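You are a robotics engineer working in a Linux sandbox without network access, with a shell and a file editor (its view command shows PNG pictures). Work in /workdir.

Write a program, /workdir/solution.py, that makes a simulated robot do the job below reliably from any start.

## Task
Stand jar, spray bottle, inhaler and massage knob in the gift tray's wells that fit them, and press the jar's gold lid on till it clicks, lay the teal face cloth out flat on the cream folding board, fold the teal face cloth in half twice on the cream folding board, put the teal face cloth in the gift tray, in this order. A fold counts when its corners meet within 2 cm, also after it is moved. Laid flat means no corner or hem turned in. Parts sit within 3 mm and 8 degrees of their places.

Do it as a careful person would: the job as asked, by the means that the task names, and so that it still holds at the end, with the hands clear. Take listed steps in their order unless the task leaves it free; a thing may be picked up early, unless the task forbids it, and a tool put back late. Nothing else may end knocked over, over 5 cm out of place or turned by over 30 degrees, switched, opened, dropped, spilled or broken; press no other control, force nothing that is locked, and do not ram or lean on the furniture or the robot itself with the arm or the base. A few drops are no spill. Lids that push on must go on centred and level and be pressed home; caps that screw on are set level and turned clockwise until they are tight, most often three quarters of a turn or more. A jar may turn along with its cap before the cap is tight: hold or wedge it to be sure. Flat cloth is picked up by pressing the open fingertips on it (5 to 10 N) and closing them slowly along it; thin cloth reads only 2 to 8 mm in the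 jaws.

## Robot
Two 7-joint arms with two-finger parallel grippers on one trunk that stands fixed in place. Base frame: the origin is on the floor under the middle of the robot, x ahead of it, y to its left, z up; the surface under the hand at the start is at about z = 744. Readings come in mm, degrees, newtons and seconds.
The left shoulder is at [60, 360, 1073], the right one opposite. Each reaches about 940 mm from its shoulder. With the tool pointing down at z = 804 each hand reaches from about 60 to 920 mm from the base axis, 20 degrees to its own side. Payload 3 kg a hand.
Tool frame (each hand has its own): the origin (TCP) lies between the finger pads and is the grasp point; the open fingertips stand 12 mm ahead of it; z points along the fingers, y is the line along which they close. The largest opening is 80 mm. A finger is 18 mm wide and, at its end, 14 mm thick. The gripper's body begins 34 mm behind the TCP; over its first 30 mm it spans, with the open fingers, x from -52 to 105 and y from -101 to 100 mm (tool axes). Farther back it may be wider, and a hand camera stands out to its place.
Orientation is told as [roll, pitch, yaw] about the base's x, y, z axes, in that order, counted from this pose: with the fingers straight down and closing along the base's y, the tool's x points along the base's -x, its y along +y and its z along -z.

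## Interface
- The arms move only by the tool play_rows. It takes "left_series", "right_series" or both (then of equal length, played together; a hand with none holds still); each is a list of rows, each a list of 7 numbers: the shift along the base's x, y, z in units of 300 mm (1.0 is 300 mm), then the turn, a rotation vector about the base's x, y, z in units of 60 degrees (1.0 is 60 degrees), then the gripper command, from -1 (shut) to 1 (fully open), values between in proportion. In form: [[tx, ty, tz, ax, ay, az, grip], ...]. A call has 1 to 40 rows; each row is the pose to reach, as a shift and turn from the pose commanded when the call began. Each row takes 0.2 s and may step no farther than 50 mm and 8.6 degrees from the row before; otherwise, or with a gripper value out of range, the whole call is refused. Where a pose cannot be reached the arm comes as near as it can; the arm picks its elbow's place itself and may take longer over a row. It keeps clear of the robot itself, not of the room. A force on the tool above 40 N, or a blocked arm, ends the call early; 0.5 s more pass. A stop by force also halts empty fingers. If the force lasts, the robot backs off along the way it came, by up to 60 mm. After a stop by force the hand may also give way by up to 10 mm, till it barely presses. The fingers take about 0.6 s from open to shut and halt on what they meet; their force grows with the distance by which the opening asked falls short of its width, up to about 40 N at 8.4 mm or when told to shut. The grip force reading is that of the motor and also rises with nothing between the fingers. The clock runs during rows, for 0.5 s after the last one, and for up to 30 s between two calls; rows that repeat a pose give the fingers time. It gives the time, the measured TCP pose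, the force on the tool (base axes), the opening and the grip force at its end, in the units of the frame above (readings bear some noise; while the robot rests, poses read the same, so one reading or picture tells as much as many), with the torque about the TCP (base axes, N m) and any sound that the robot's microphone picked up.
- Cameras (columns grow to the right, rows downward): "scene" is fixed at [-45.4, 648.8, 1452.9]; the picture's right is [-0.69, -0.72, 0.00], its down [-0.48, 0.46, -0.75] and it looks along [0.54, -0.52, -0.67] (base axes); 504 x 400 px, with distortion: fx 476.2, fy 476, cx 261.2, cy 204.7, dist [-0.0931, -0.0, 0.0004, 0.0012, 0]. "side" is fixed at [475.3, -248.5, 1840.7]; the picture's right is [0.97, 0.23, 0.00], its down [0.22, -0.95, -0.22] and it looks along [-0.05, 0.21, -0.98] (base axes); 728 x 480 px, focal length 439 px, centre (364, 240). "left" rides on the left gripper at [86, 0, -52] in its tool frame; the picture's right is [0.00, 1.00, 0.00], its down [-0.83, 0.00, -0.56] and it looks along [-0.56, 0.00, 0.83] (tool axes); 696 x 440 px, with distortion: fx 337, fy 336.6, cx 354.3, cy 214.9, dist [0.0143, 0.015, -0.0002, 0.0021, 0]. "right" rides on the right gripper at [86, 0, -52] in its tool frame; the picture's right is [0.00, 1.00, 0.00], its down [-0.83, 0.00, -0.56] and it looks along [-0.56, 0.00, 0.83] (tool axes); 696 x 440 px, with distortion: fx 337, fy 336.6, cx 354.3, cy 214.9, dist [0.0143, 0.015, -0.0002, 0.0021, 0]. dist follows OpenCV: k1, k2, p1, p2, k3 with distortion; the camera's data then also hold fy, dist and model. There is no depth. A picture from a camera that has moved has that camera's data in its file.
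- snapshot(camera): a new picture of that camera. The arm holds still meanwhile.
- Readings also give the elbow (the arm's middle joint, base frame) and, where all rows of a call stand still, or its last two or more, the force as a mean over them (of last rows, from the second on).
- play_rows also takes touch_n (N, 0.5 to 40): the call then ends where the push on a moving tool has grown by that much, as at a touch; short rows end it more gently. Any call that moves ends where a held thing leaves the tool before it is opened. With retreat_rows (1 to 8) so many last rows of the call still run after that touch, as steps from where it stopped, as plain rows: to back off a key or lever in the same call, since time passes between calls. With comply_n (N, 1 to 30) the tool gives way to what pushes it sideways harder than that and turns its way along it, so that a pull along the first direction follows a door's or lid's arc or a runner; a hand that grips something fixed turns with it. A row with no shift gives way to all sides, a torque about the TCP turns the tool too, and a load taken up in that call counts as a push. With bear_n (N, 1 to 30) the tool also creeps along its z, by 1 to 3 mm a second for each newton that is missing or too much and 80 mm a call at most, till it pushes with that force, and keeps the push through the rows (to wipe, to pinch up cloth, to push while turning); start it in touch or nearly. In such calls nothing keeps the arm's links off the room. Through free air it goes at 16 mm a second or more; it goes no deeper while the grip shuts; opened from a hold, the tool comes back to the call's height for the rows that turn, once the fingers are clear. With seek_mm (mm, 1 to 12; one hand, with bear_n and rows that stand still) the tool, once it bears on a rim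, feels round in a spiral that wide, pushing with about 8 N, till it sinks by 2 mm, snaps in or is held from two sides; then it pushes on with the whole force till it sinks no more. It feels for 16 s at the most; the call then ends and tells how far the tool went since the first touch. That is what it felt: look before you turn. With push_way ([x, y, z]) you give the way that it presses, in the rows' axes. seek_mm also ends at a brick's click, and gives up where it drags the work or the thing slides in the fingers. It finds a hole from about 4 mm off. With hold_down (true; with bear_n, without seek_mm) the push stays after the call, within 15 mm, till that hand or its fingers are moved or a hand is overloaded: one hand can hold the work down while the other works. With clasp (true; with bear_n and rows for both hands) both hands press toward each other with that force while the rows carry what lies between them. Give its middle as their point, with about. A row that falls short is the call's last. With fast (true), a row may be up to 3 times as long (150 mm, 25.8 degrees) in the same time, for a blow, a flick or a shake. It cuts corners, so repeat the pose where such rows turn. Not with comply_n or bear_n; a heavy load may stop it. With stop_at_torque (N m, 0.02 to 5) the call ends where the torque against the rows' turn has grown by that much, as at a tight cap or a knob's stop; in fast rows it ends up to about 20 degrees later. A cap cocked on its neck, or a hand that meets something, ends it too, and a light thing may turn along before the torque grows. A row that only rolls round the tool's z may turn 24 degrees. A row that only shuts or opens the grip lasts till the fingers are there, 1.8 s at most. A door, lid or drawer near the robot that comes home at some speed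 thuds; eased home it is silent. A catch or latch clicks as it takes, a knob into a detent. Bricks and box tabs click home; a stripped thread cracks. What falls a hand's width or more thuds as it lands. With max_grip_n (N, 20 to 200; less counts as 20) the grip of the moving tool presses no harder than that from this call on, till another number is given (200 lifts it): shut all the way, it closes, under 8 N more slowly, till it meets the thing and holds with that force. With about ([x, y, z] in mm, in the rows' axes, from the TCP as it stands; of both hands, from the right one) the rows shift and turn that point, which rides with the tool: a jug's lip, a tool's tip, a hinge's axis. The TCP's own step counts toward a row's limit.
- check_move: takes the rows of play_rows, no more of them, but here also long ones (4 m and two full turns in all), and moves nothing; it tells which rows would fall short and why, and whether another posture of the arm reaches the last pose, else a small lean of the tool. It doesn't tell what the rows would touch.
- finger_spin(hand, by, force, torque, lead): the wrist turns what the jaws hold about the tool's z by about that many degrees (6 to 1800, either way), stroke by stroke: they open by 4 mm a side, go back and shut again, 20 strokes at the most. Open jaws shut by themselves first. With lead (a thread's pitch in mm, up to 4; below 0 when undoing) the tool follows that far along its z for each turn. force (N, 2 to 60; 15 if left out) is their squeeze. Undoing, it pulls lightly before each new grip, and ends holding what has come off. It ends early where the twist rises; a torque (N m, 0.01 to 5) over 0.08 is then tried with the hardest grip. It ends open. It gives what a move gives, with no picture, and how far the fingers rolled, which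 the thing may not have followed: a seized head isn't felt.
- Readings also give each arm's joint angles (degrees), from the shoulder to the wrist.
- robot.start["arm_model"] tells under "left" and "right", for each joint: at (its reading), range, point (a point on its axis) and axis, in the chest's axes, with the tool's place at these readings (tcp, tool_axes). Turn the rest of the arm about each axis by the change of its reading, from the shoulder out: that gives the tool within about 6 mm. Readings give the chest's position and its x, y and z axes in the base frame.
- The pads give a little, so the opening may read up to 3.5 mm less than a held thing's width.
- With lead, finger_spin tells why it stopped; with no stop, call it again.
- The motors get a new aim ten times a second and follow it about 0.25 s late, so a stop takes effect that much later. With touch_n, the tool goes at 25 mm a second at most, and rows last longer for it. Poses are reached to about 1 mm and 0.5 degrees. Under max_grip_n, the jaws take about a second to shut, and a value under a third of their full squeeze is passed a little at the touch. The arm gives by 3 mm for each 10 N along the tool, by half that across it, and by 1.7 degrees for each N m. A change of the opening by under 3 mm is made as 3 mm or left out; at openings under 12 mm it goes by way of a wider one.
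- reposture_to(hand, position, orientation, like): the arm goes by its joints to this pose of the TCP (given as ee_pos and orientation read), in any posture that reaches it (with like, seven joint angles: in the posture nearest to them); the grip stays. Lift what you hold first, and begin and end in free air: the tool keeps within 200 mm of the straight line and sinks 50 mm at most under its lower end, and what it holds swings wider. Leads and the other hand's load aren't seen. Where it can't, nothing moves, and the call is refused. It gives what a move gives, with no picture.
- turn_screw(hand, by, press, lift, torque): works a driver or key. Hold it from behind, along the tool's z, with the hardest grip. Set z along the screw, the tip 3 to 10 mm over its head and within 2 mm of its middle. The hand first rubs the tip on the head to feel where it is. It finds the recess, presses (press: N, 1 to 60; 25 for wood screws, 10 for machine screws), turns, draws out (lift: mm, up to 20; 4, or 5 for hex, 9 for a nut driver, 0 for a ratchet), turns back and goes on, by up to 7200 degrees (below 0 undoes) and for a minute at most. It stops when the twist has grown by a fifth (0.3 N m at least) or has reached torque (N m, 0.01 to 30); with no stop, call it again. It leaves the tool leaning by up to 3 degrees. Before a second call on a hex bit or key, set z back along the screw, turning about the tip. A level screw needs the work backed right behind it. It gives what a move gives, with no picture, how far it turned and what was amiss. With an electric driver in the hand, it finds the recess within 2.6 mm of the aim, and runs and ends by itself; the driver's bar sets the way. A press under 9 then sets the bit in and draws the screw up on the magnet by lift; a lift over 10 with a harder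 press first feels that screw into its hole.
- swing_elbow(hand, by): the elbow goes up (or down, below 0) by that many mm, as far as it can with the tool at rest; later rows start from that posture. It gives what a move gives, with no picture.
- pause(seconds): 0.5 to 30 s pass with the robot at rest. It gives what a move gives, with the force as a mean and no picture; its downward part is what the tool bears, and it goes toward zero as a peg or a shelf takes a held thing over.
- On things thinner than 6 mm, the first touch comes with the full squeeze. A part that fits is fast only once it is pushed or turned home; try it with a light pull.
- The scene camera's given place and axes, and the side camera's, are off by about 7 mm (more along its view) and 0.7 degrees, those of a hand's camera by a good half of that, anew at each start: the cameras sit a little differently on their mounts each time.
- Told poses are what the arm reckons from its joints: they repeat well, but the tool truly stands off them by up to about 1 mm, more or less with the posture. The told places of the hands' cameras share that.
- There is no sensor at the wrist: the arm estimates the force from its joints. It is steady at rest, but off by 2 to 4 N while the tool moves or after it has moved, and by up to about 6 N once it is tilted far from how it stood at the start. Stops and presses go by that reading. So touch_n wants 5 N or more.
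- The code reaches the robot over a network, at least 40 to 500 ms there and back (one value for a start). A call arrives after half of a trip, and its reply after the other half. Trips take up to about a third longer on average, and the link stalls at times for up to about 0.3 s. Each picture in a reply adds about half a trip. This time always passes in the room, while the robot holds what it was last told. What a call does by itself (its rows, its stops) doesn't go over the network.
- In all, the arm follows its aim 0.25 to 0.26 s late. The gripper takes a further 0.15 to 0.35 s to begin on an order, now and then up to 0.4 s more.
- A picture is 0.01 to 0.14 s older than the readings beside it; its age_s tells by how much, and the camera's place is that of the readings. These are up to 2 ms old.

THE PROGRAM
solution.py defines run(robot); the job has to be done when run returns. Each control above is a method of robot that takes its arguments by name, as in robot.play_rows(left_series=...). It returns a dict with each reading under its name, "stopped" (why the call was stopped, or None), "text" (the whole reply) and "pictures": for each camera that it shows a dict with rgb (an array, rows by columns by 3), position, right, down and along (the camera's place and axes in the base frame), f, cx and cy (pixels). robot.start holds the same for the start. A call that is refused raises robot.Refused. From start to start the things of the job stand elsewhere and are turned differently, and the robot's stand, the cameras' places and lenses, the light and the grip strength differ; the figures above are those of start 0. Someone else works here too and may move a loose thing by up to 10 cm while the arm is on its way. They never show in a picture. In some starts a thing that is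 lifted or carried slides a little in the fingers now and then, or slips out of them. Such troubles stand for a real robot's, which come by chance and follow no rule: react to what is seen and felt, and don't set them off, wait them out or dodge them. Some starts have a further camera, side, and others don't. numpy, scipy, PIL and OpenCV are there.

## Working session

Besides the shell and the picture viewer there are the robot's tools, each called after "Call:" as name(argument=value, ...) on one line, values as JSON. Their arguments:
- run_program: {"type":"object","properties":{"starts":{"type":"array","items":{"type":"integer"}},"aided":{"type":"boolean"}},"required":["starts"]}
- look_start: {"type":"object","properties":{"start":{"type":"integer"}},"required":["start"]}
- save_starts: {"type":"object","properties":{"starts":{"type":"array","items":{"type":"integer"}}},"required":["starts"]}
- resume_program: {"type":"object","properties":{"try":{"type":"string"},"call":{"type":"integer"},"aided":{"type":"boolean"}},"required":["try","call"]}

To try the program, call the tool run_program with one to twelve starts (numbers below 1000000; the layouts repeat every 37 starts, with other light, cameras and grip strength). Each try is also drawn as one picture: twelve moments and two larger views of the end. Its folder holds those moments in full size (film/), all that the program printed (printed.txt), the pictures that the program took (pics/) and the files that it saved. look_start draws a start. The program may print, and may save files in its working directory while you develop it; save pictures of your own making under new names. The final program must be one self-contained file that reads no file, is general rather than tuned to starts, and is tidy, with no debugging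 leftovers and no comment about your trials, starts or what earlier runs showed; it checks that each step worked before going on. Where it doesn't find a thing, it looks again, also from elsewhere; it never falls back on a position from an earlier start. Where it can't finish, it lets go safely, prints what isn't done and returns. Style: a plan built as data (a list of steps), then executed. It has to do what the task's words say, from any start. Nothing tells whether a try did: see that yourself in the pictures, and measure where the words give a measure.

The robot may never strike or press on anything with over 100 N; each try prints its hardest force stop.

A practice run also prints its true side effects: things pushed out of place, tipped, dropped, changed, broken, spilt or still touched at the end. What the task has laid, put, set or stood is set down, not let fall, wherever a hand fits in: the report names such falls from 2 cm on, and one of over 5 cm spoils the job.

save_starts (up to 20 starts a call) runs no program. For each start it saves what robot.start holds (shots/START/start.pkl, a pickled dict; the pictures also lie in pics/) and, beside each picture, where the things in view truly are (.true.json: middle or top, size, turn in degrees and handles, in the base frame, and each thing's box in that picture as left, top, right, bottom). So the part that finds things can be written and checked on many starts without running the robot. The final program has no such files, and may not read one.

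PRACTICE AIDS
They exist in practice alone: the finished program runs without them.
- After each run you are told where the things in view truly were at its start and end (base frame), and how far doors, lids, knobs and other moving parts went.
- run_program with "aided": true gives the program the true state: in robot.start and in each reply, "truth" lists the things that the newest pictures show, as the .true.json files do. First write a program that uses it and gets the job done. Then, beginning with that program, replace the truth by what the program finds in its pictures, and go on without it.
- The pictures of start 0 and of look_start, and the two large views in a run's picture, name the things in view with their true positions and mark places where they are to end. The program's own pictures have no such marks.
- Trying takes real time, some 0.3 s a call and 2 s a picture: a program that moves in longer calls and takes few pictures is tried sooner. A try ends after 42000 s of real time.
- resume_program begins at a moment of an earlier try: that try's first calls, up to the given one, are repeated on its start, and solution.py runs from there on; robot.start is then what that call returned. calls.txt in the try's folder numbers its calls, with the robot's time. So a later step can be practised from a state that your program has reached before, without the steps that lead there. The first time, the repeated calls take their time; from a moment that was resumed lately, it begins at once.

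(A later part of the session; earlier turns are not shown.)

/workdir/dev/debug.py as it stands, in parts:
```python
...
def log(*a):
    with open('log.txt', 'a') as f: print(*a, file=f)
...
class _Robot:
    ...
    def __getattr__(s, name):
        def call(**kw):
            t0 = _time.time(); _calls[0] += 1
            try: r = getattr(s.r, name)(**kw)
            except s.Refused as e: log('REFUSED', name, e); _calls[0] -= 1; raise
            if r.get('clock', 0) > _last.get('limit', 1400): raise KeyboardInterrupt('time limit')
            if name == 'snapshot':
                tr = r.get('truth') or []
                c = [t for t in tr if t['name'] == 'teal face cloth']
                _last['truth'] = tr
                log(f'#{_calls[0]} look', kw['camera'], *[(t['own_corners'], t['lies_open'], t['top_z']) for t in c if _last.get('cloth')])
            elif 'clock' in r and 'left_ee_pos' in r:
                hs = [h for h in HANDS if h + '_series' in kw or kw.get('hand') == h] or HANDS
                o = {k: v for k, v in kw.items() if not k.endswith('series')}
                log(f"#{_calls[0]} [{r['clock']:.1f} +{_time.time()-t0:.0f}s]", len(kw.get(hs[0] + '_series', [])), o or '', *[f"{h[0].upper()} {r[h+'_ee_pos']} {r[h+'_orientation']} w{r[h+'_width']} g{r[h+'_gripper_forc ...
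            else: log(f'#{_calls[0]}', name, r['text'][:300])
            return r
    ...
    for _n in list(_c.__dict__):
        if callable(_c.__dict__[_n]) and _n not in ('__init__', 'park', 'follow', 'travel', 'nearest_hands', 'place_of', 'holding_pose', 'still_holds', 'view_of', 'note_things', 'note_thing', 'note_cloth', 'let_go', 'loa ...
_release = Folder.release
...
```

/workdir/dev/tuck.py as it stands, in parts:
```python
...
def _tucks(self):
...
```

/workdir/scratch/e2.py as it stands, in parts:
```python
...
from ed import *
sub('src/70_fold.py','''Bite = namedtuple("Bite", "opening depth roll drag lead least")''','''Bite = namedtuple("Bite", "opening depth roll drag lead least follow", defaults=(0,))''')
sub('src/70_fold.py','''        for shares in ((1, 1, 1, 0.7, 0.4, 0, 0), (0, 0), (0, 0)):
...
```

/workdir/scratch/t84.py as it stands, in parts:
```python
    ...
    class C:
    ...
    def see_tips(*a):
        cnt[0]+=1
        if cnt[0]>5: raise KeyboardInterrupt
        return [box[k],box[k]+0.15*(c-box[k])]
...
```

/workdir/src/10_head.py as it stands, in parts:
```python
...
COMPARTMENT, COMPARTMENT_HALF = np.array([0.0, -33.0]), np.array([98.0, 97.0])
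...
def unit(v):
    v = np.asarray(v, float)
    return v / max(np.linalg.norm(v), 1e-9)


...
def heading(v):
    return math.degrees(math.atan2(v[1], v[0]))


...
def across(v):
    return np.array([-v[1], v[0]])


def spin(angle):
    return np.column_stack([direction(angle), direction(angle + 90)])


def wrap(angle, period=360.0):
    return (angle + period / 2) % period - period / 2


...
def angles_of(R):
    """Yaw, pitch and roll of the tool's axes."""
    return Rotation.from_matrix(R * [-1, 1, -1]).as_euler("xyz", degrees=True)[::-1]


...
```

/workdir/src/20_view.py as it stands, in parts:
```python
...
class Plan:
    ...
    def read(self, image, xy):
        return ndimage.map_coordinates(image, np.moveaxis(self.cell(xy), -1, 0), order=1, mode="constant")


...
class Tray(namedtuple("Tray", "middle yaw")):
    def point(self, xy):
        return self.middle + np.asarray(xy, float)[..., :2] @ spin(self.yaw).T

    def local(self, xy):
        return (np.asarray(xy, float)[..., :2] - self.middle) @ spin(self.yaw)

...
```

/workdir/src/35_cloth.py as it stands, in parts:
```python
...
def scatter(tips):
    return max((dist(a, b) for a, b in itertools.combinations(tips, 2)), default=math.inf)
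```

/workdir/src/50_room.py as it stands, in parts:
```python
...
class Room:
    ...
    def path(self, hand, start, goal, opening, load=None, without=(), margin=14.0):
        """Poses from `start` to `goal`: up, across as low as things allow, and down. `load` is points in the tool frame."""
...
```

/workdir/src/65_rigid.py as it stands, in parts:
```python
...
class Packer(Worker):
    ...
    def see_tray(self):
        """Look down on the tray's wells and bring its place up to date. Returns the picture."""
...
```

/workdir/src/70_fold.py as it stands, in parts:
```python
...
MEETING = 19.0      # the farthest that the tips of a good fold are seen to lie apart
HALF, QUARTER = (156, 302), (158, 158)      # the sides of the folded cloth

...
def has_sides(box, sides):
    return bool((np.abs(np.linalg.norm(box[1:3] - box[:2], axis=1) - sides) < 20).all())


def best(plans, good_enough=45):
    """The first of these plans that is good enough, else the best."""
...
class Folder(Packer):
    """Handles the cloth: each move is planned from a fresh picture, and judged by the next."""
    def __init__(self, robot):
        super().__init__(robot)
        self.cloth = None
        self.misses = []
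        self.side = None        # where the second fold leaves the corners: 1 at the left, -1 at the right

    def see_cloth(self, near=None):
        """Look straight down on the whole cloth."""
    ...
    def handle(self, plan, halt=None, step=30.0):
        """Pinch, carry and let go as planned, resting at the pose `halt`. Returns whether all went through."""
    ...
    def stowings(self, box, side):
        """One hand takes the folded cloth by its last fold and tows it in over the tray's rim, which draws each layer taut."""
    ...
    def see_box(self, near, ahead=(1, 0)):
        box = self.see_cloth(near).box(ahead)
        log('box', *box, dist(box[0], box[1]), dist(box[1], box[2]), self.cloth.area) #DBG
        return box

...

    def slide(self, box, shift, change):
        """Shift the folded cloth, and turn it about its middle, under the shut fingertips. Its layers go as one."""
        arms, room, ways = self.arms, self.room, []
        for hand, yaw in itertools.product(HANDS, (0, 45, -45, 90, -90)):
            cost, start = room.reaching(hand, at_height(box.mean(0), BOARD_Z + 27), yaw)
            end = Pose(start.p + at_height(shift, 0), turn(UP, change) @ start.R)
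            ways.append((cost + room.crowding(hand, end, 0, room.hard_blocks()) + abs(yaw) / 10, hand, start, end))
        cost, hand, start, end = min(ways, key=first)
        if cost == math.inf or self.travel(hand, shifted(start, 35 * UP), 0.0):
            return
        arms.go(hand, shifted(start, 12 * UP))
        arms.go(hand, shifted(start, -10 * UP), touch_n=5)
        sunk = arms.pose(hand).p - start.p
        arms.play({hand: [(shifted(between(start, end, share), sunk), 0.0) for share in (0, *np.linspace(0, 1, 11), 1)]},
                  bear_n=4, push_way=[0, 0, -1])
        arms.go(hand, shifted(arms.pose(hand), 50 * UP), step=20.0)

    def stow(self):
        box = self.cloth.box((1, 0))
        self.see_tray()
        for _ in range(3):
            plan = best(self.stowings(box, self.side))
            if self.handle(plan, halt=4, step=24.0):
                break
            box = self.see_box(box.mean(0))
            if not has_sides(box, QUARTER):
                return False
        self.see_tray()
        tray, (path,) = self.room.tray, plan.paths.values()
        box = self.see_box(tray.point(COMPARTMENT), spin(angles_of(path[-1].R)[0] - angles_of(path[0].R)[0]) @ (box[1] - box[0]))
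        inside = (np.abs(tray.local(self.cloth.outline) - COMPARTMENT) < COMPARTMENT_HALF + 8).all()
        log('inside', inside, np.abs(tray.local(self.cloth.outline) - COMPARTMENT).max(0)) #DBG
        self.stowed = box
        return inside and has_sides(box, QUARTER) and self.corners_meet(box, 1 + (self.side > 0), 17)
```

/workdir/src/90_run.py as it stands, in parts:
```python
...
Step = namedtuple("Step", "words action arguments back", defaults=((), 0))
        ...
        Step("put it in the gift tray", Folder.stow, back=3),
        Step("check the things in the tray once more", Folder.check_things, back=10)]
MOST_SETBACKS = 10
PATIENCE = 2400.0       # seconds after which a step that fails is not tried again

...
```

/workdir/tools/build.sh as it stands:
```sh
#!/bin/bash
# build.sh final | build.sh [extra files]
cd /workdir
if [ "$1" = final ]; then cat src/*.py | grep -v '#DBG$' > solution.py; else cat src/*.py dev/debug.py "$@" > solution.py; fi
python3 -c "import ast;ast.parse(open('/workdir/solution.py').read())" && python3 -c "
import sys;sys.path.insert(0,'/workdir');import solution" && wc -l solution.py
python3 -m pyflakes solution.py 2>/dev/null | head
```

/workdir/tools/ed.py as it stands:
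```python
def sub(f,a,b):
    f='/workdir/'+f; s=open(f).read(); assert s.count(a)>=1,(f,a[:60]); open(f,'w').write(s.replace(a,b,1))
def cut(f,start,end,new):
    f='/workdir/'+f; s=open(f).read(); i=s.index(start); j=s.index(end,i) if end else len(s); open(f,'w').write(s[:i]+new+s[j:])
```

```bash
cd /workdir; cp -r src scratch/src_bak33; cat src/65_rigid.py
```

```text
# ---------------------------------------------------------------- packing the round things

TRIES = 16

# What a hand carries. In the tool frame, `held` is its stance, and `rest` the foot and axes that are to be set upright.
Load = namedtuple("Load", "hand thing held rest pattern opening")


class Packer(Worker):
    """Brings the round things to their places, by way of the board where one hand cannot do it alone."""

    def pack(self, thing):
        for _ in range(TRIES):
            if thing not in self.room.stances:
                self.search_thing(thing)
            if any(self.at_place(thing) and self.accept(thing) for _ in range(2)):
                return True
            moved, spot, grasp = self.next_transfer(thing)
            if grasp is None:
                self.nudge(thing)
            elif self.take(moved, grasp):
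                if spot is None and self.arms.width(grasp.hand) < moved.grip_width + 1.5:
                    self.put_lid_on() if thing is LID else self.put_in_well()
                if self.load:
                    self.set_down(spot)
        raise Trouble(f"the {thing.name} did not get to its place")

    def at_place(self, thing):
        stance = self.room.stances[thing]
        return stands(stance) and dist(stance.p, self.place_of(thing)) < 5

    def next_transfer(self, thing):
        """What to move next for this thing's sake: (which thing, spot on the board or None for its place, grasp or None)."""
        room = self.room
        here, goal, without = room.stances[thing], self.place_of(thing), (JAR,) if thing is LID else ()
        options = [(cost, None, take) for cost, take, _ in room.transfers(thing, here, goal, without)[:1]
                   if room.stands_level(thing, here)]
        staged = any(dist(thing.middle(here)[:2], spot[:2]) < 20 for spot in room.free_spots(thing))
        if not (options and (staged or options[0][0] < 70)):
            for spot in room.free_spots(thing):
                there = room.transfers(thing, here, spot) if dist(here.p, spot) > 20 or not stands(here) else []
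                onward = there and room.transfers(thing, upright(spot), goal, without)
                if onward:
                    options.append((there[0][0] + onward[0][0] + 40, spot, there[0][1]))
                    if there[0][2].cost + onward[0][1].cost < 60:
                        break
        if not stands(here) and not (staged and options):
            for spot in room.free_spots(thing)[:3]:
                options += [(cost + 250, spot, take) for cost, take, _ in room.transfers(thing, here, spot, laying=True)[:1]]
        if min(options, key=first, default=[math.inf])[0] > 450:
            for spot, laying in itertools.product(room.free_spots(thing)[:2], (False,) if stands(here) else (False, True)):
                options += [(cost + 250 + 100 * laying, spot, take) for cost, take, _ in room.transfers(thing, here, spot, (), laying, True)[:1]]
        _, spot, take = min(options, key=first, default=(0, None, None))
        if take and take.cost < 100:
            return thing, spot, take
        neighbours = [t for t in room.stances if t is not thing and t not in self.placed and dist(room.stances[t].p, here.p) < 170]
        for other in sorted(neighbours, key=lambda t: dist(room.stances[t].p, here.p)):
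            eased = min((g.cost for hand in HANDS for g in room.grasps(hand, thing, here, [other] if take else neighbours)), default=math.inf)
            if eased < (take.cost - 50 if take else math.inf):
                for aside in reversed(room.free_spots(other)):
                    for _, taking, putting in room.transfers(other, room.stances[other], aside)[:1]:
                        if dist(aside, here.p) > 170 and putting.cost < 60:
                            return other, aside, taking
        return thing, spot, take

    def nudge(self, thing):
        """Push a thing that no hand can take toward the open board, with shut fingers."""
        push = self.room.pushing(thing)
        if push is None:
            raise Trouble(f"no hand finds room to move the {thing.name}")
        _, hand, start, end = push
        self.room.failures.append(Grasp(0, hand, start, 0, 0))
        if not (self.travel(hand, shifted(start, 70 * UP), 0.0) or self.arms.go(hand, start, touch_n=9)):
            self.arms.go(hand, end, touch_n=9)
        self.arms.go(hand, shifted(self.arms.pose(hand), 80 * UP))
        self.search_thing(thing)

    def take(self, thing, grasp):
        """Grip the thing. Returns whether it is in the hand."""
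        arms, room, (_, hand, pose, width, opening) = self.arms, self.room, grasp
        expected = room.stances[thing]
        rise = thing.hull(expected)[:, 2].max() - pose.p[2] + FINGERTIP + 8
        above = shifted(pose, (rise + 25) * UP)
        stop = self.travel(hand, above, opening)
        view = arms.look(hand)
        self.note_things(view)
        seen = self.note_thing(view, thing)
        if not seen:
            self.search_thing(thing)
        stance = room.stances[thing]
        if dist(stance.p, expected.p) > 8 or stance.R[:, 2] @ expected.R[:, 2] < 0.99:
            return False
        if not seen:
            stop = self.travel(hand, above, opening)
        height = (pose.p - expected.p) @ expected.R[:, 2]
        pose = shifted(pose, stance.p - expected.p + height * (stance.R - expected.R)[:, 2])
        if not (stop or arms.go(hand, shifted(pose, rise * UP)) or arms.go(hand, pose, touch_n=9)):
            arms.grip(hand, 0.0)
            if -5 < arms.width(hand) - width < 8:
                view, across_jaws, axis = arms.look(hand), pose.R[:, 1], stance.R[:, 2]
                skew = wrap(math.degrees(math.asin(np.clip(axis @ across_jaws, -1, 1))), 90)
                R = turn(np.cross(across_jaws, axis), skew) @ stance.R
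                stance = fit_outline([view], thing, Pose(thing.middle(stance) - thing.height / 2 * R[:, 2], R), reaches=(4.0, 2.0))
                held = relative(view.hand, stance)
                self.load = Load(hand, thing, held, held, Pattern(view, thing, stance), opening)
                del room.stances[thing]
                return True
            arms.grip(hand, opening)
        room.failures.append(grasp)
        arms.go(hand, shifted(arms.pose(hand), (rise + 25) * UP))
        return False

    def load_stance(self):
        return absolute(self.arms.pose(self.load.hand), self.load.held)

    def carry(self, base, height, without=()):
        """Bring the load to that height over `base` and look at it. Returns the picture, or None."""
        hand, thing, held, rest, _, opening = self.load
        put = self.room.putting(hand, rest, base, opening, without)
        if put.cost == math.inf:
            return None
        stop = self.travel(hand, holding_pose(rest, put.yaw, base + height * UP), 0.0, load=thing.hull(held), step=32.0)
        view = self.look_at_load()
        return None if stop else view

    def look_at_load(self, swings=(0,)):
        """A picture, by which a load that has slid is measured anew; None if it is lost."""
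        hand, thing, held, rest, pattern, _ = self.load
        if self.arms.dropped(hand):
            self.let_go()
            self.search_thing(thing)
            return None
        view = self.arms.look(hand)
        now = relative(view.hand, pattern.follow(view, self.load_stance(), swings))
        log('inhand', thing.name, now.p - held.p, round(lean_for(now) - lean_for(held), 1)) #DBG
        self.load = self.load._replace(held=now, rest=absolute(now, relative(held, rest)))
        thing.shadow(view, self.load_stance(), view.hidden)
        return view

    def let_go(self, stance=None):
        """Open the jaws a little and rise clear of the load, which is to be left at that stance."""
        arms, (hand, thing, *_, opening) = self.arms, self.load
        stance = self.room.stances[thing] = stance or self.load_stance()
        self.load = None
        arms.grip(hand, opening - 4)
        here = arms.pose(hand)
        arms.go(hand, Pose(at_height(here.p, max(thing.hull(stance)[:, 2].max(), here.p[2] - 20) + FINGERTIP + 30), here.R))

    def lower(self, base, beyond):
        """Bring the load's foot to just over `base`, and on down till it touches."""
        arms, hand, rest = self.arms, self.load.hand, self.load.rest
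        yaw = angles_of(arms.pose(hand).R)[0]
        heights = [h for h in (20, 5) if h < absolute(arms.pose(hand), rest).p[2] - base[2] or h == 5]
        if arms.go(hand, *(holding_pose(rest, yaw, base + h * UP) for h in heights)) is None:
            arms.go(hand, holding_pose(rest, yaw, base - beyond * UP), touch_n=6)

    def feel_in(self, mouth, depth):
        """Lower the load over or into a mouth, trying places round it while it meets the rim. Returns whether it went."""
        arms, (hand, thing, held, *_) = self.arms, self.load
        yaw = angles_of(arms.pose(hand).R)[0]
        offsets = [np.zeros(3), *(at_height(2.5 * direction(yaw + angle), 0) for angle in (0, 180, 60, 240, 120, 300))]
        while offsets and abs(lean_for(self.load.held) - lean_for(held)) < 13:
            self.lower(mouth + offsets.pop(0), depth + 4)
            felt = self.load_stance()
            log('depth', felt.p - mouth + depth * UP) #DBG
            if arms.dropped(hand):
                return True
            if felt.p[2] > mouth[2] - 3.5:
                self.look_at_load(swings=range(-16, 17, 2))
            seen = self.load_stance()
            if seen.p[2] < mouth[2] - 3.5 and stands(seen):
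                return True
            arms.go(hand, shifted(arms.pose(hand), max(mouth[2] + 6 - seen.p[2], 3) * UP))
            toward_rim = (felt.R - seen.R)[:, 2].round(2)       # the foot swings to the side on which it was held up
            offsets.sort(key=lambda offset: offset @ toward_rim * (-1 if thing is LID else 1))
        arms.go(hand, shifted(arms.pose(hand), 30 * UP))
        return False

    def set_down(self, spot=None):
        """Stand the load on the board: on that spot, else on the first that will do; failing that, lay it there."""
        thing = self.load.thing
        for laying, base in itertools.product((False, True), ([] if spot is None else [spot]) + self.room.free_spots(thing)):
            if laying:
                self.load = self.load._replace(rest=on_its_side(thing, self.load.held))
            if self.carry(base, 25):
                self.lower(base, 10)
                self.let_go(upright(base))
                if laying:
                    self.search_thing(thing)
            if self.load is None:
                return
        raise Trouble(f"the {thing.name} could not be set down")

    def find_tray_again(self):
        """Look from higher up for a tray that is no longer where it was."""
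        hand, thing, held = self.load[:3]
        self.follow(hand, self.room.viewpoint(hand, at_height(self.room.tray.middle, RIM_Z), 330) or PARK[hand], 0.0,
                    load=thing.hull(held), step=32.0)
        view = self.look_at_load()
        return view is not None and self.note_tray(view)

    def over_place(self, height, aim, without=()):
        """Carry the load over its place, which `aim` measures in a picture. Returns that place, or None."""
        thing = self.load.thing
        for _ in range(3):
            expected = self.place_of(thing)
            view = self.carry(expected, height, without)
            if view is None:
                return None
            place = aim(view)
            if place is not None and dist(place, expected) < 8:
                return place
            if place is None and not self.find_tray_again():
                return None
        return None

    def put_in_well(self):
        thing = self.load.thing
        well = self.over_place(70, lambda view: self.place_of(thing) if self.note_tray(view, thing.name) else None)
        if well is not None and self.feel_in(at_height(well, INSERT_Z), INSERT_Z - well[2]):
            self.let_go(upright(well))

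    def seat_on_jar(self, view):
        jar = fit_outline([view], JAR, self.room.stances[JAR], lowest=INSERT_Z + 2)
        return jar.p + LID_SEAT * UP if edge_match(view, JAR, jar, INSERT_Z + 2) > 0.7 else None

    def put_lid_on(self):
        arms, hand = self.arms, self.load.hand
        seat = self.over_place(60, self.seat_on_jar, (JAR,))
        arms.sounds.clear()
        if seat is not None and self.feel_in(seat + (JAR.height - LID_SEAT) * UP, JAR.height - LID_SEAT + 2):
            if not arms.dropped(hand):
                arms.press(hand, 12, 6)
            self.let_go(upright(self.place_of(LID)))

    def press_lid(self):
        """Bear on the lid's middle with shut fingers till it clicks."""
        arms, room = self.arms, self.room
        for _ in range(3):
            lid = room.stances[LID]
            ways = [(grasp.cost + dist(arms.pose(hand).p, lid.p) / 30, hand, grasp.pose.R)
                    for hand in HANDS for grasp in room.grasps(hand, LID, lid)]
            if "snap" in arms.sounds or not ways:
                break
            _, hand, R = min(ways, key=first)
            offset = LID.height * UP - R @ (9 * np.clip(-angles_of(R)[1] / 5, -1, 1), 0, FINGERTIP)
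            self.travel(hand, Pose(lid.p + offset + 45 * UP, R), 60.0)
            view = arms.look(hand)
            with self.hiding(view, LID):
                seen = confirm(view, LID, lid)[1]
            log('lid seen', seen and seen.p - lid.p) #DBG
            if seen is None or dist(seen.p, lid.p) > 6:
                if not self.accept(LID):
                    return False
                seen = lid = room.stances[LID]
                self.travel(hand, Pose(lid.p + offset + 45 * UP, R), 60.0)
            on_top = Pose(at_height((seen.p + lid.p) / 2, lid.p[2]) + offset, R)
            arms.go(hand, shifted(on_top, 25 * UP), shifted(on_top, 7 * UP), opening=0.0)
            arms.go(hand, shifted(on_top, -3 * UP), touch_n=8)
            arms.press(hand, 30, 8)
            if "snap" not in arms.sounds:
                arms.go(hand, shifted(arms.pose(hand), -9 * UP), step=1.5, ease=False)
            arms.go(hand, shifted(on_top, 50 * UP))
        if "snap" not in arms.sounds:
            print("No click was heard from the lid.")
        return True

    def sits_home(self, view, thing):
        place = self.place_of(thing)
        with self.hiding(view, thing):
            stance = fit_outline([view], thing, upright(place), lowest=INSERT_Z + 2)
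            edges = edge_match(view, thing, stance, INSERT_Z + 2)
            tinted = tint_match(view, thing, stance) if place[2] + thing.tinted[1] > RIM_Z else 1.0
            with view.without({thing: stance}):
                around, seen = view.sample(at_height(stance.p[:2] + (thing.radius + 5) * ring(36), INSERT_Z)[None])
        wedged = thing is JAR and (around[seen][:, 0] < -0.3).sum() > 2     # its green side lies over the well's rim
        log('home', thing.name, stance.p - place, round(edges, 2), round(tinted, 2), wedged) #DBG
        return edges > 0.7 and tinted > 0.4 and dist(stance.p, place) < 4.5 and not wedged

    def accept(self, thing):
        """Check in two pictures, aslant and from above, that the thing is at its place; if not, find out where it is."""
        place = self.place_of(thing)
        hands = sorted(HANDS, key=lambda hand: dist(self.arms.pose(hand).p, place))
        self.placed.add(thing)
        self.room.stances[thing] = upright(place)
        votes = [self.sits_home(self.arms.look(hands[0]), thing)]
        for yaw, aslant in ((0, 0), (-SIDE[hands[0]] * 60, 25), (0, 25)):
            view = self.view_of(self.place_of(thing), 240, hands, yaw, aslant)
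            votes.append(self.sits_home(view, thing) or self.note_tray(view) and self.sits_home(view, thing))
            if sum(votes) == 2:
                return True
        self.placed.discard(thing)
        self.search_thing(thing)
        return False

    def see_tray(self):
        """Look down on the tray's wells and bring its place up to date. Returns the picture."""
        for _ in range(2):
            wells = at_height(self.room.tray.point((0, INSERT_FROM)), RIM_Z)
            view = self.view_of(wells, 260, self.nearest_hands(wells))
            if self.note_tray(view) and self.room.tray.covers(wells):
                break
            with contextlib.suppress(Trouble):
                self.search(self.note_tray, wells[:2] - self.room.board, "gift tray")
        return view

    def check_things(self):
        view = self.see_tray()
        return all(self.sits_home(view, thing) or self.accept(thing) for thing in THINGS[1:])

    def empty_hands(self):
        """Set down what is still held."""
        with contextlib.suppress(Trouble):
            if self.load:
                self.set_down()
        if self.load:
            pose = self.arms.pose(self.load.hand)
            self.arms.go(self.load.hand, Pose(at_height(pose.p, TABLE_Z + FINGERTIP), pose.R), touch_n=6)
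            self.let_go()
```

```bash
cd /workdir; cat > scratch/e90.py <<'EOF'
import sys; sys.path.insert(0,'tools')
from ed import sub
f='src/70_fold.py'
s=open(f).read()
i=s.index('    def slide(self'); j=s.index('    def stow(self')
slide=s[i:j]; 
stow='''    def see_stowed(self, margin):
        """Whether the folded cloth lies in the tray's compartment, to within that margin."""
        tray = self.room.tray
        box = self.see_box(tray.point(COMPARTMENT), self.ahead)
        log('inside', np.abs(tray.local(self.cloth.outline) - COMPARTMENT).max(0)) #DBG
        return has_sides(box, QUARTER) and (np.abs(tray.local(self.cloth.outline) - COMPARTMENT) < COMPARTMENT_HALF + margin).all()

    def stow(self):
        box = self.cloth.box((1, 0))
        self.see_tray()
        for _ in range(3):
            plan = best(self.stowings(box, self.side))
            if self.handle(plan, halt=4, step=24.0):
                break
            box = self.see_box(box.mean(0))
            if not has_sides(box, QUARTER):
                return False
        (path,) = plan.paths.values()
        self.ahead = spin(angles_of(path[-1].R)[0] - angles_of(path[0].R)[0]) @ (box[1] - box[0])
        self.see_tray()
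        return self.see_stowed(18)

'''
even='''    def even_out(self):
        """Slide the cloth against the wall that its corners face, till the shortest layer has come up with the others."""
        tray, box, corner = self.room.tray, self.cloth.box(self.ahead), 1 + (self.side > 0)
        before = self.see_tips(box, corner)
        if not before:
            return False
        change = wrap(tray.yaw - heading(box[corner] - box[3 - corner]), 90)
        out = spin(change) @ unit(box[corner] - box[3 - corner])
        room_ahead = (tray.point(COMPARTMENT) - box.mean(0)) @ out + COMPARTMENT_HALF[0]
        of_tips, of_edges = (room_ahead - (points - box.mean(0)) @ spin(-change) @ out for points in (before, box))
        self.slide(box, min(of_tips.max() - 2, of_edges.min() + MOST_BUCKLE) * out, change)
        if not self.see_stowed(12):
            return False
        after = self.see_tips(self.cloth.box(self.ahead), corner)
        if not after:
            return False
        sideways = max(np.ptp(tips @ across(out)) for tips in map(np.array, (before, after))) + HIDDEN_SHIFT
        log('EVEN', round(change), of_tips, of_edges.min().round(), 'M', round(scatter(before)), 'u', np.ptp(np.array(after) @ out).round(1), 'v', sideways.round(1)) #DBG
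        return math.hypot(np.ptp(np.array(after) @ out), sideways) < MEETING - 1
'''
open(f,'w').write(s[:i]+stow+slide+even)
sub(f,'''HALF, QUARTER =''','''HIDDEN_SHIFT = 4.0  # a layer in the stack may lie this much farther aside than the outline shows
MOST_BUCKLE = 24.0  # how far the longest layer may be pushed up the tray's wall
HALF, QUARTER =''')
sub(f,'''1 at the left, -1 at the right
''','''1 at the left, -1 at the right
        self.ahead = None       # in the tray, the direction of the cloth that lay ahead on the board
''')
g='src/90_run.py'
sub(g,'''        Step("check the things in the tray once more", Folder.check_things, back=10)]
MOST_SETBACKS = 10
PATIENCE = 2400.0 ''','''        Step("even out its edges against the tray's wall", Folder.even_out, back=4),
        Step("check the things in the tray once more", Folder.check_things, back=11)]
MOST_SETBACKS = 14
PATIENCE = 3000.0 ''')
EOF
python3 scratch/e90.py; tail -62 src/70_fold.py; cat scratch/t84.py
```

```text
            if done or not has_sides(box, HALF):
                break
        return has_sides(box, QUARTER) and self.corners_meet(box, 1 + (self.side > 0))

    def see_stowed(self, margin):
        """Whether the folded cloth lies in the tray's compartment, to within that margin."""
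        tray = self.room.tray
        box = self.see_box(tray.point(COMPARTMENT), self.ahead)
        log('inside', np.abs(tray.local(self.cloth.outline) - COMPARTMENT).max(0)) #DBG
        return has_sides(box, QUARTER) and (np.abs(tray.local(self.cloth.outline) - COMPARTMENT) < COMPARTMENT_HALF + margin).all()

    def stow(self):
        box = self.cloth.box((1, 0))
        self.see_tray()
        for _ in range(3):
            plan = best(self.stowings(box, self.side))
            if self.handle(plan, halt=4, step=24.0):
                break
            box = self.see_box(box.mean(0))
            if not has_sides(box, QUARTER):
                return False
        (path,) = plan.paths.values()
        self.ahead = spin(angles_of(path[-1].R)[0] - angles_of(path[0].R)[0]) @ (box[1] - box[0])
        self.see_tray()
        return self.see_stowed(18)

    def slide(self, box, shift, change):
        """Shift the folded cloth, and turn it about its middle, under the shut fingertips. Its layers go as one."""
        arms, room, ways = self.arms, self.room, []
        for hand, yaw in itertools.product(HANDS, (0, 45, -45, 90, -90)):
            cost, start = room.reaching(hand, at_height(box.mean(0), BOARD_Z + 27), yaw)
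            end = Pose(start.p + at_height(shift, 0), turn(UP, change) @ start.R)
            ways.append((cost + room.crowding(hand, end, 0, room.hard_blocks()) + abs(yaw) / 10, hand, start, end))
        cost, hand, start, end = min(ways, key=first)
        if cost == math.inf or self.travel(hand, shifted(start, 35 * UP), 0.0):
            return
        arms.go(hand, shifted(start, 12 * UP))
        arms.go(hand, shifted(start, -10 * UP), touch_n=5)
        sunk = arms.pose(hand).p - start.p
        arms.play({hand: [(shifted(between(start, end, share), sunk), 0.0) for share in (0, *np.linspace(0, 1, 11), 1)]},
                  bear_n=4, push_way=[0, 0, -1])
        arms.go(hand, shifted(arms.pose(hand), 50 * UP), step=20.0)

    def even_out(self):
        """Slide the cloth against the wall that its corners face, till the shortest layer has come up with the others."""
        tray, box, corner = self.room.tray, self.cloth.box(self.ahead), 1 + (self.side > 0)
        before = self.see_tips(box, corner)
        if not before:
            return False
        change = wrap(tray.yaw - heading(box[corner] - box[3 - corner]), 90)
        out = spin(change) @ unit(box[corner] - box[3 - corner])
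        room_ahead = (tray.point(COMPARTMENT) - box.mean(0)) @ out + COMPARTMENT_HALF[0]
        of_tips, of_edges = (room_ahead - (points - box.mean(0)) @ spin(-change) @ out for points in (before, box))
        self.slide(box, min(of_tips.max() - 2, of_edges.min() + MOST_BUCKLE) * out, change)
        if not self.see_stowed(12):
            return False
        after = self.see_tips(self.cloth.box(self.ahead), corner)
        if not after:
            return False
        sideways = max(np.ptp(tips @ across(out)) for tips in map(np.array, (before, after))) + HIDDEN_SHIFT
        log('EVEN', round(change), of_tips, of_edges.min().round(), 'M', round(scatter(before)), 'u', np.ptp(np.array(after) @ out).round(1), 'v', sideways.round(1)) #DBG
        return math.hypot(np.ptp(np.array(after) @ out), sideways) < MEETING - 1
exec(open('/workdir/scratch/t80.py').read().split('for n in (16')[0])
for n in (16,11,3,7,26,1,15):
  for side in (1,-1):
    m=S._Robot(Mock()); f=S.Folder(m); f.room=S.Room(room_of(n).board); f.room.tray=S.Tray(*room_of(n).tray); f.placed=set(S.THINGS); f.side=side
    f.room.stances={t:S.upright(f.place_of(t)) for t in S.THINGS}
    tray=f.room.tray; c=tray.point(COMPARTMENT); way=min((direction(tray.yaw),-direction(tray.yaw)),key=lambda w:w[1]); ahead=side*across(way)
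    box=c-28*way+np.array([(-78,-78),(78,-78),(78,78),(-78,78)])@np.array([ahead,across(ahead)]); k=1+(side>0)
    TR=[dict(name='teal face cloth',own_corners=[[*(box[k]+(-j*4,j*3)),746+3*j] for j in range(4)],lies_open=0,top_z=760)]; S._last['truth']=TR
    class C:
        def box(s,a): return box
        def pinch_near(s,e): return Pinch(e,None)
    cnt=[0]
    def see_tips(*a):
        cnt[0]+=1
        if cnt[0]>5: raise KeyboardInterrupt
        return [box[k],box[k]+0.15*(c-box[k])]
    f.cloth=C(); f.see_box=lambda *a: box; f.arms.look=lambda h: None; S.sight_cloth=lambda *a: C(); f.see_tips=see_tips; f.see_tray=lambda:None; f.stowed=box
    open('log.txt','w')
    try: S._tucks(f)
    except KeyboardInterrupt: pass
    print(n,side,end=' ',flush=True); os.system("grep -E '^(TUCK re|EXC)' log.txt | head -1 | cut -c1-130")
```

```bash
cd /workdir; sed -i "s/_last.get('limit', 1400)/_last.get('limit', 1700)/" dev/debug.py; sed -i "s/'see_box', 'see_tips',/'see_box', 'see_tips', 'see_stowed',/" dev/debug.py; tools/build.sh; python3 - <<'EOF'
s=open('/workdir/scratch/t84.py').read()
s=s.replace("f.cloth=C();","f.cloth=C(); f.cloth.outline=box*0.7+0.3*c; f.ahead=ahead;").replace("try: S._tucks(f)","try: print(f.even_out(),end=' ')").replace("TUCK re","EVEN|> slide").replace("head -1","head -3")
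open('/workdir/scratch/t87.py','w').write(s)
EOF
cd scratch; python3 t87.py 2>&1 | cut -c1-200 | head -12
```

```text
2360 solution.py
False 16 1 > slide [[459.5 -38.1]
EVEN 0 [-8.   7.9] -8.0 M 20 u 15.9 v 15.7
False 16 -1 > slide [[623.5 109.5]
EVEN 0 [-8.   7.9] -8.0 M 20 u 15.9 v 15.7
False 11 1 > slide [[ 641.7 -343.3]
EVEN 0 [-8.   7.9] -8.0 M 20 u 15.9 v 15.7
False 11 -1 > slide [[ 820.2 -213.7]
EVEN 0 [-8.   7.9] -8.0 M 20 u 15.9 v 15.7
False 3 1 > slide [[ 549.7 -322. ]
EVEN 0 [-8.   7.9] -8.0 M 20 u 15.9 v 15.7
False 3 -1 > slide [[ 660.  -131. ]
EVEN 0 [-8.   7.9] -8.0 M 20 u 15.9 v 15.7
```

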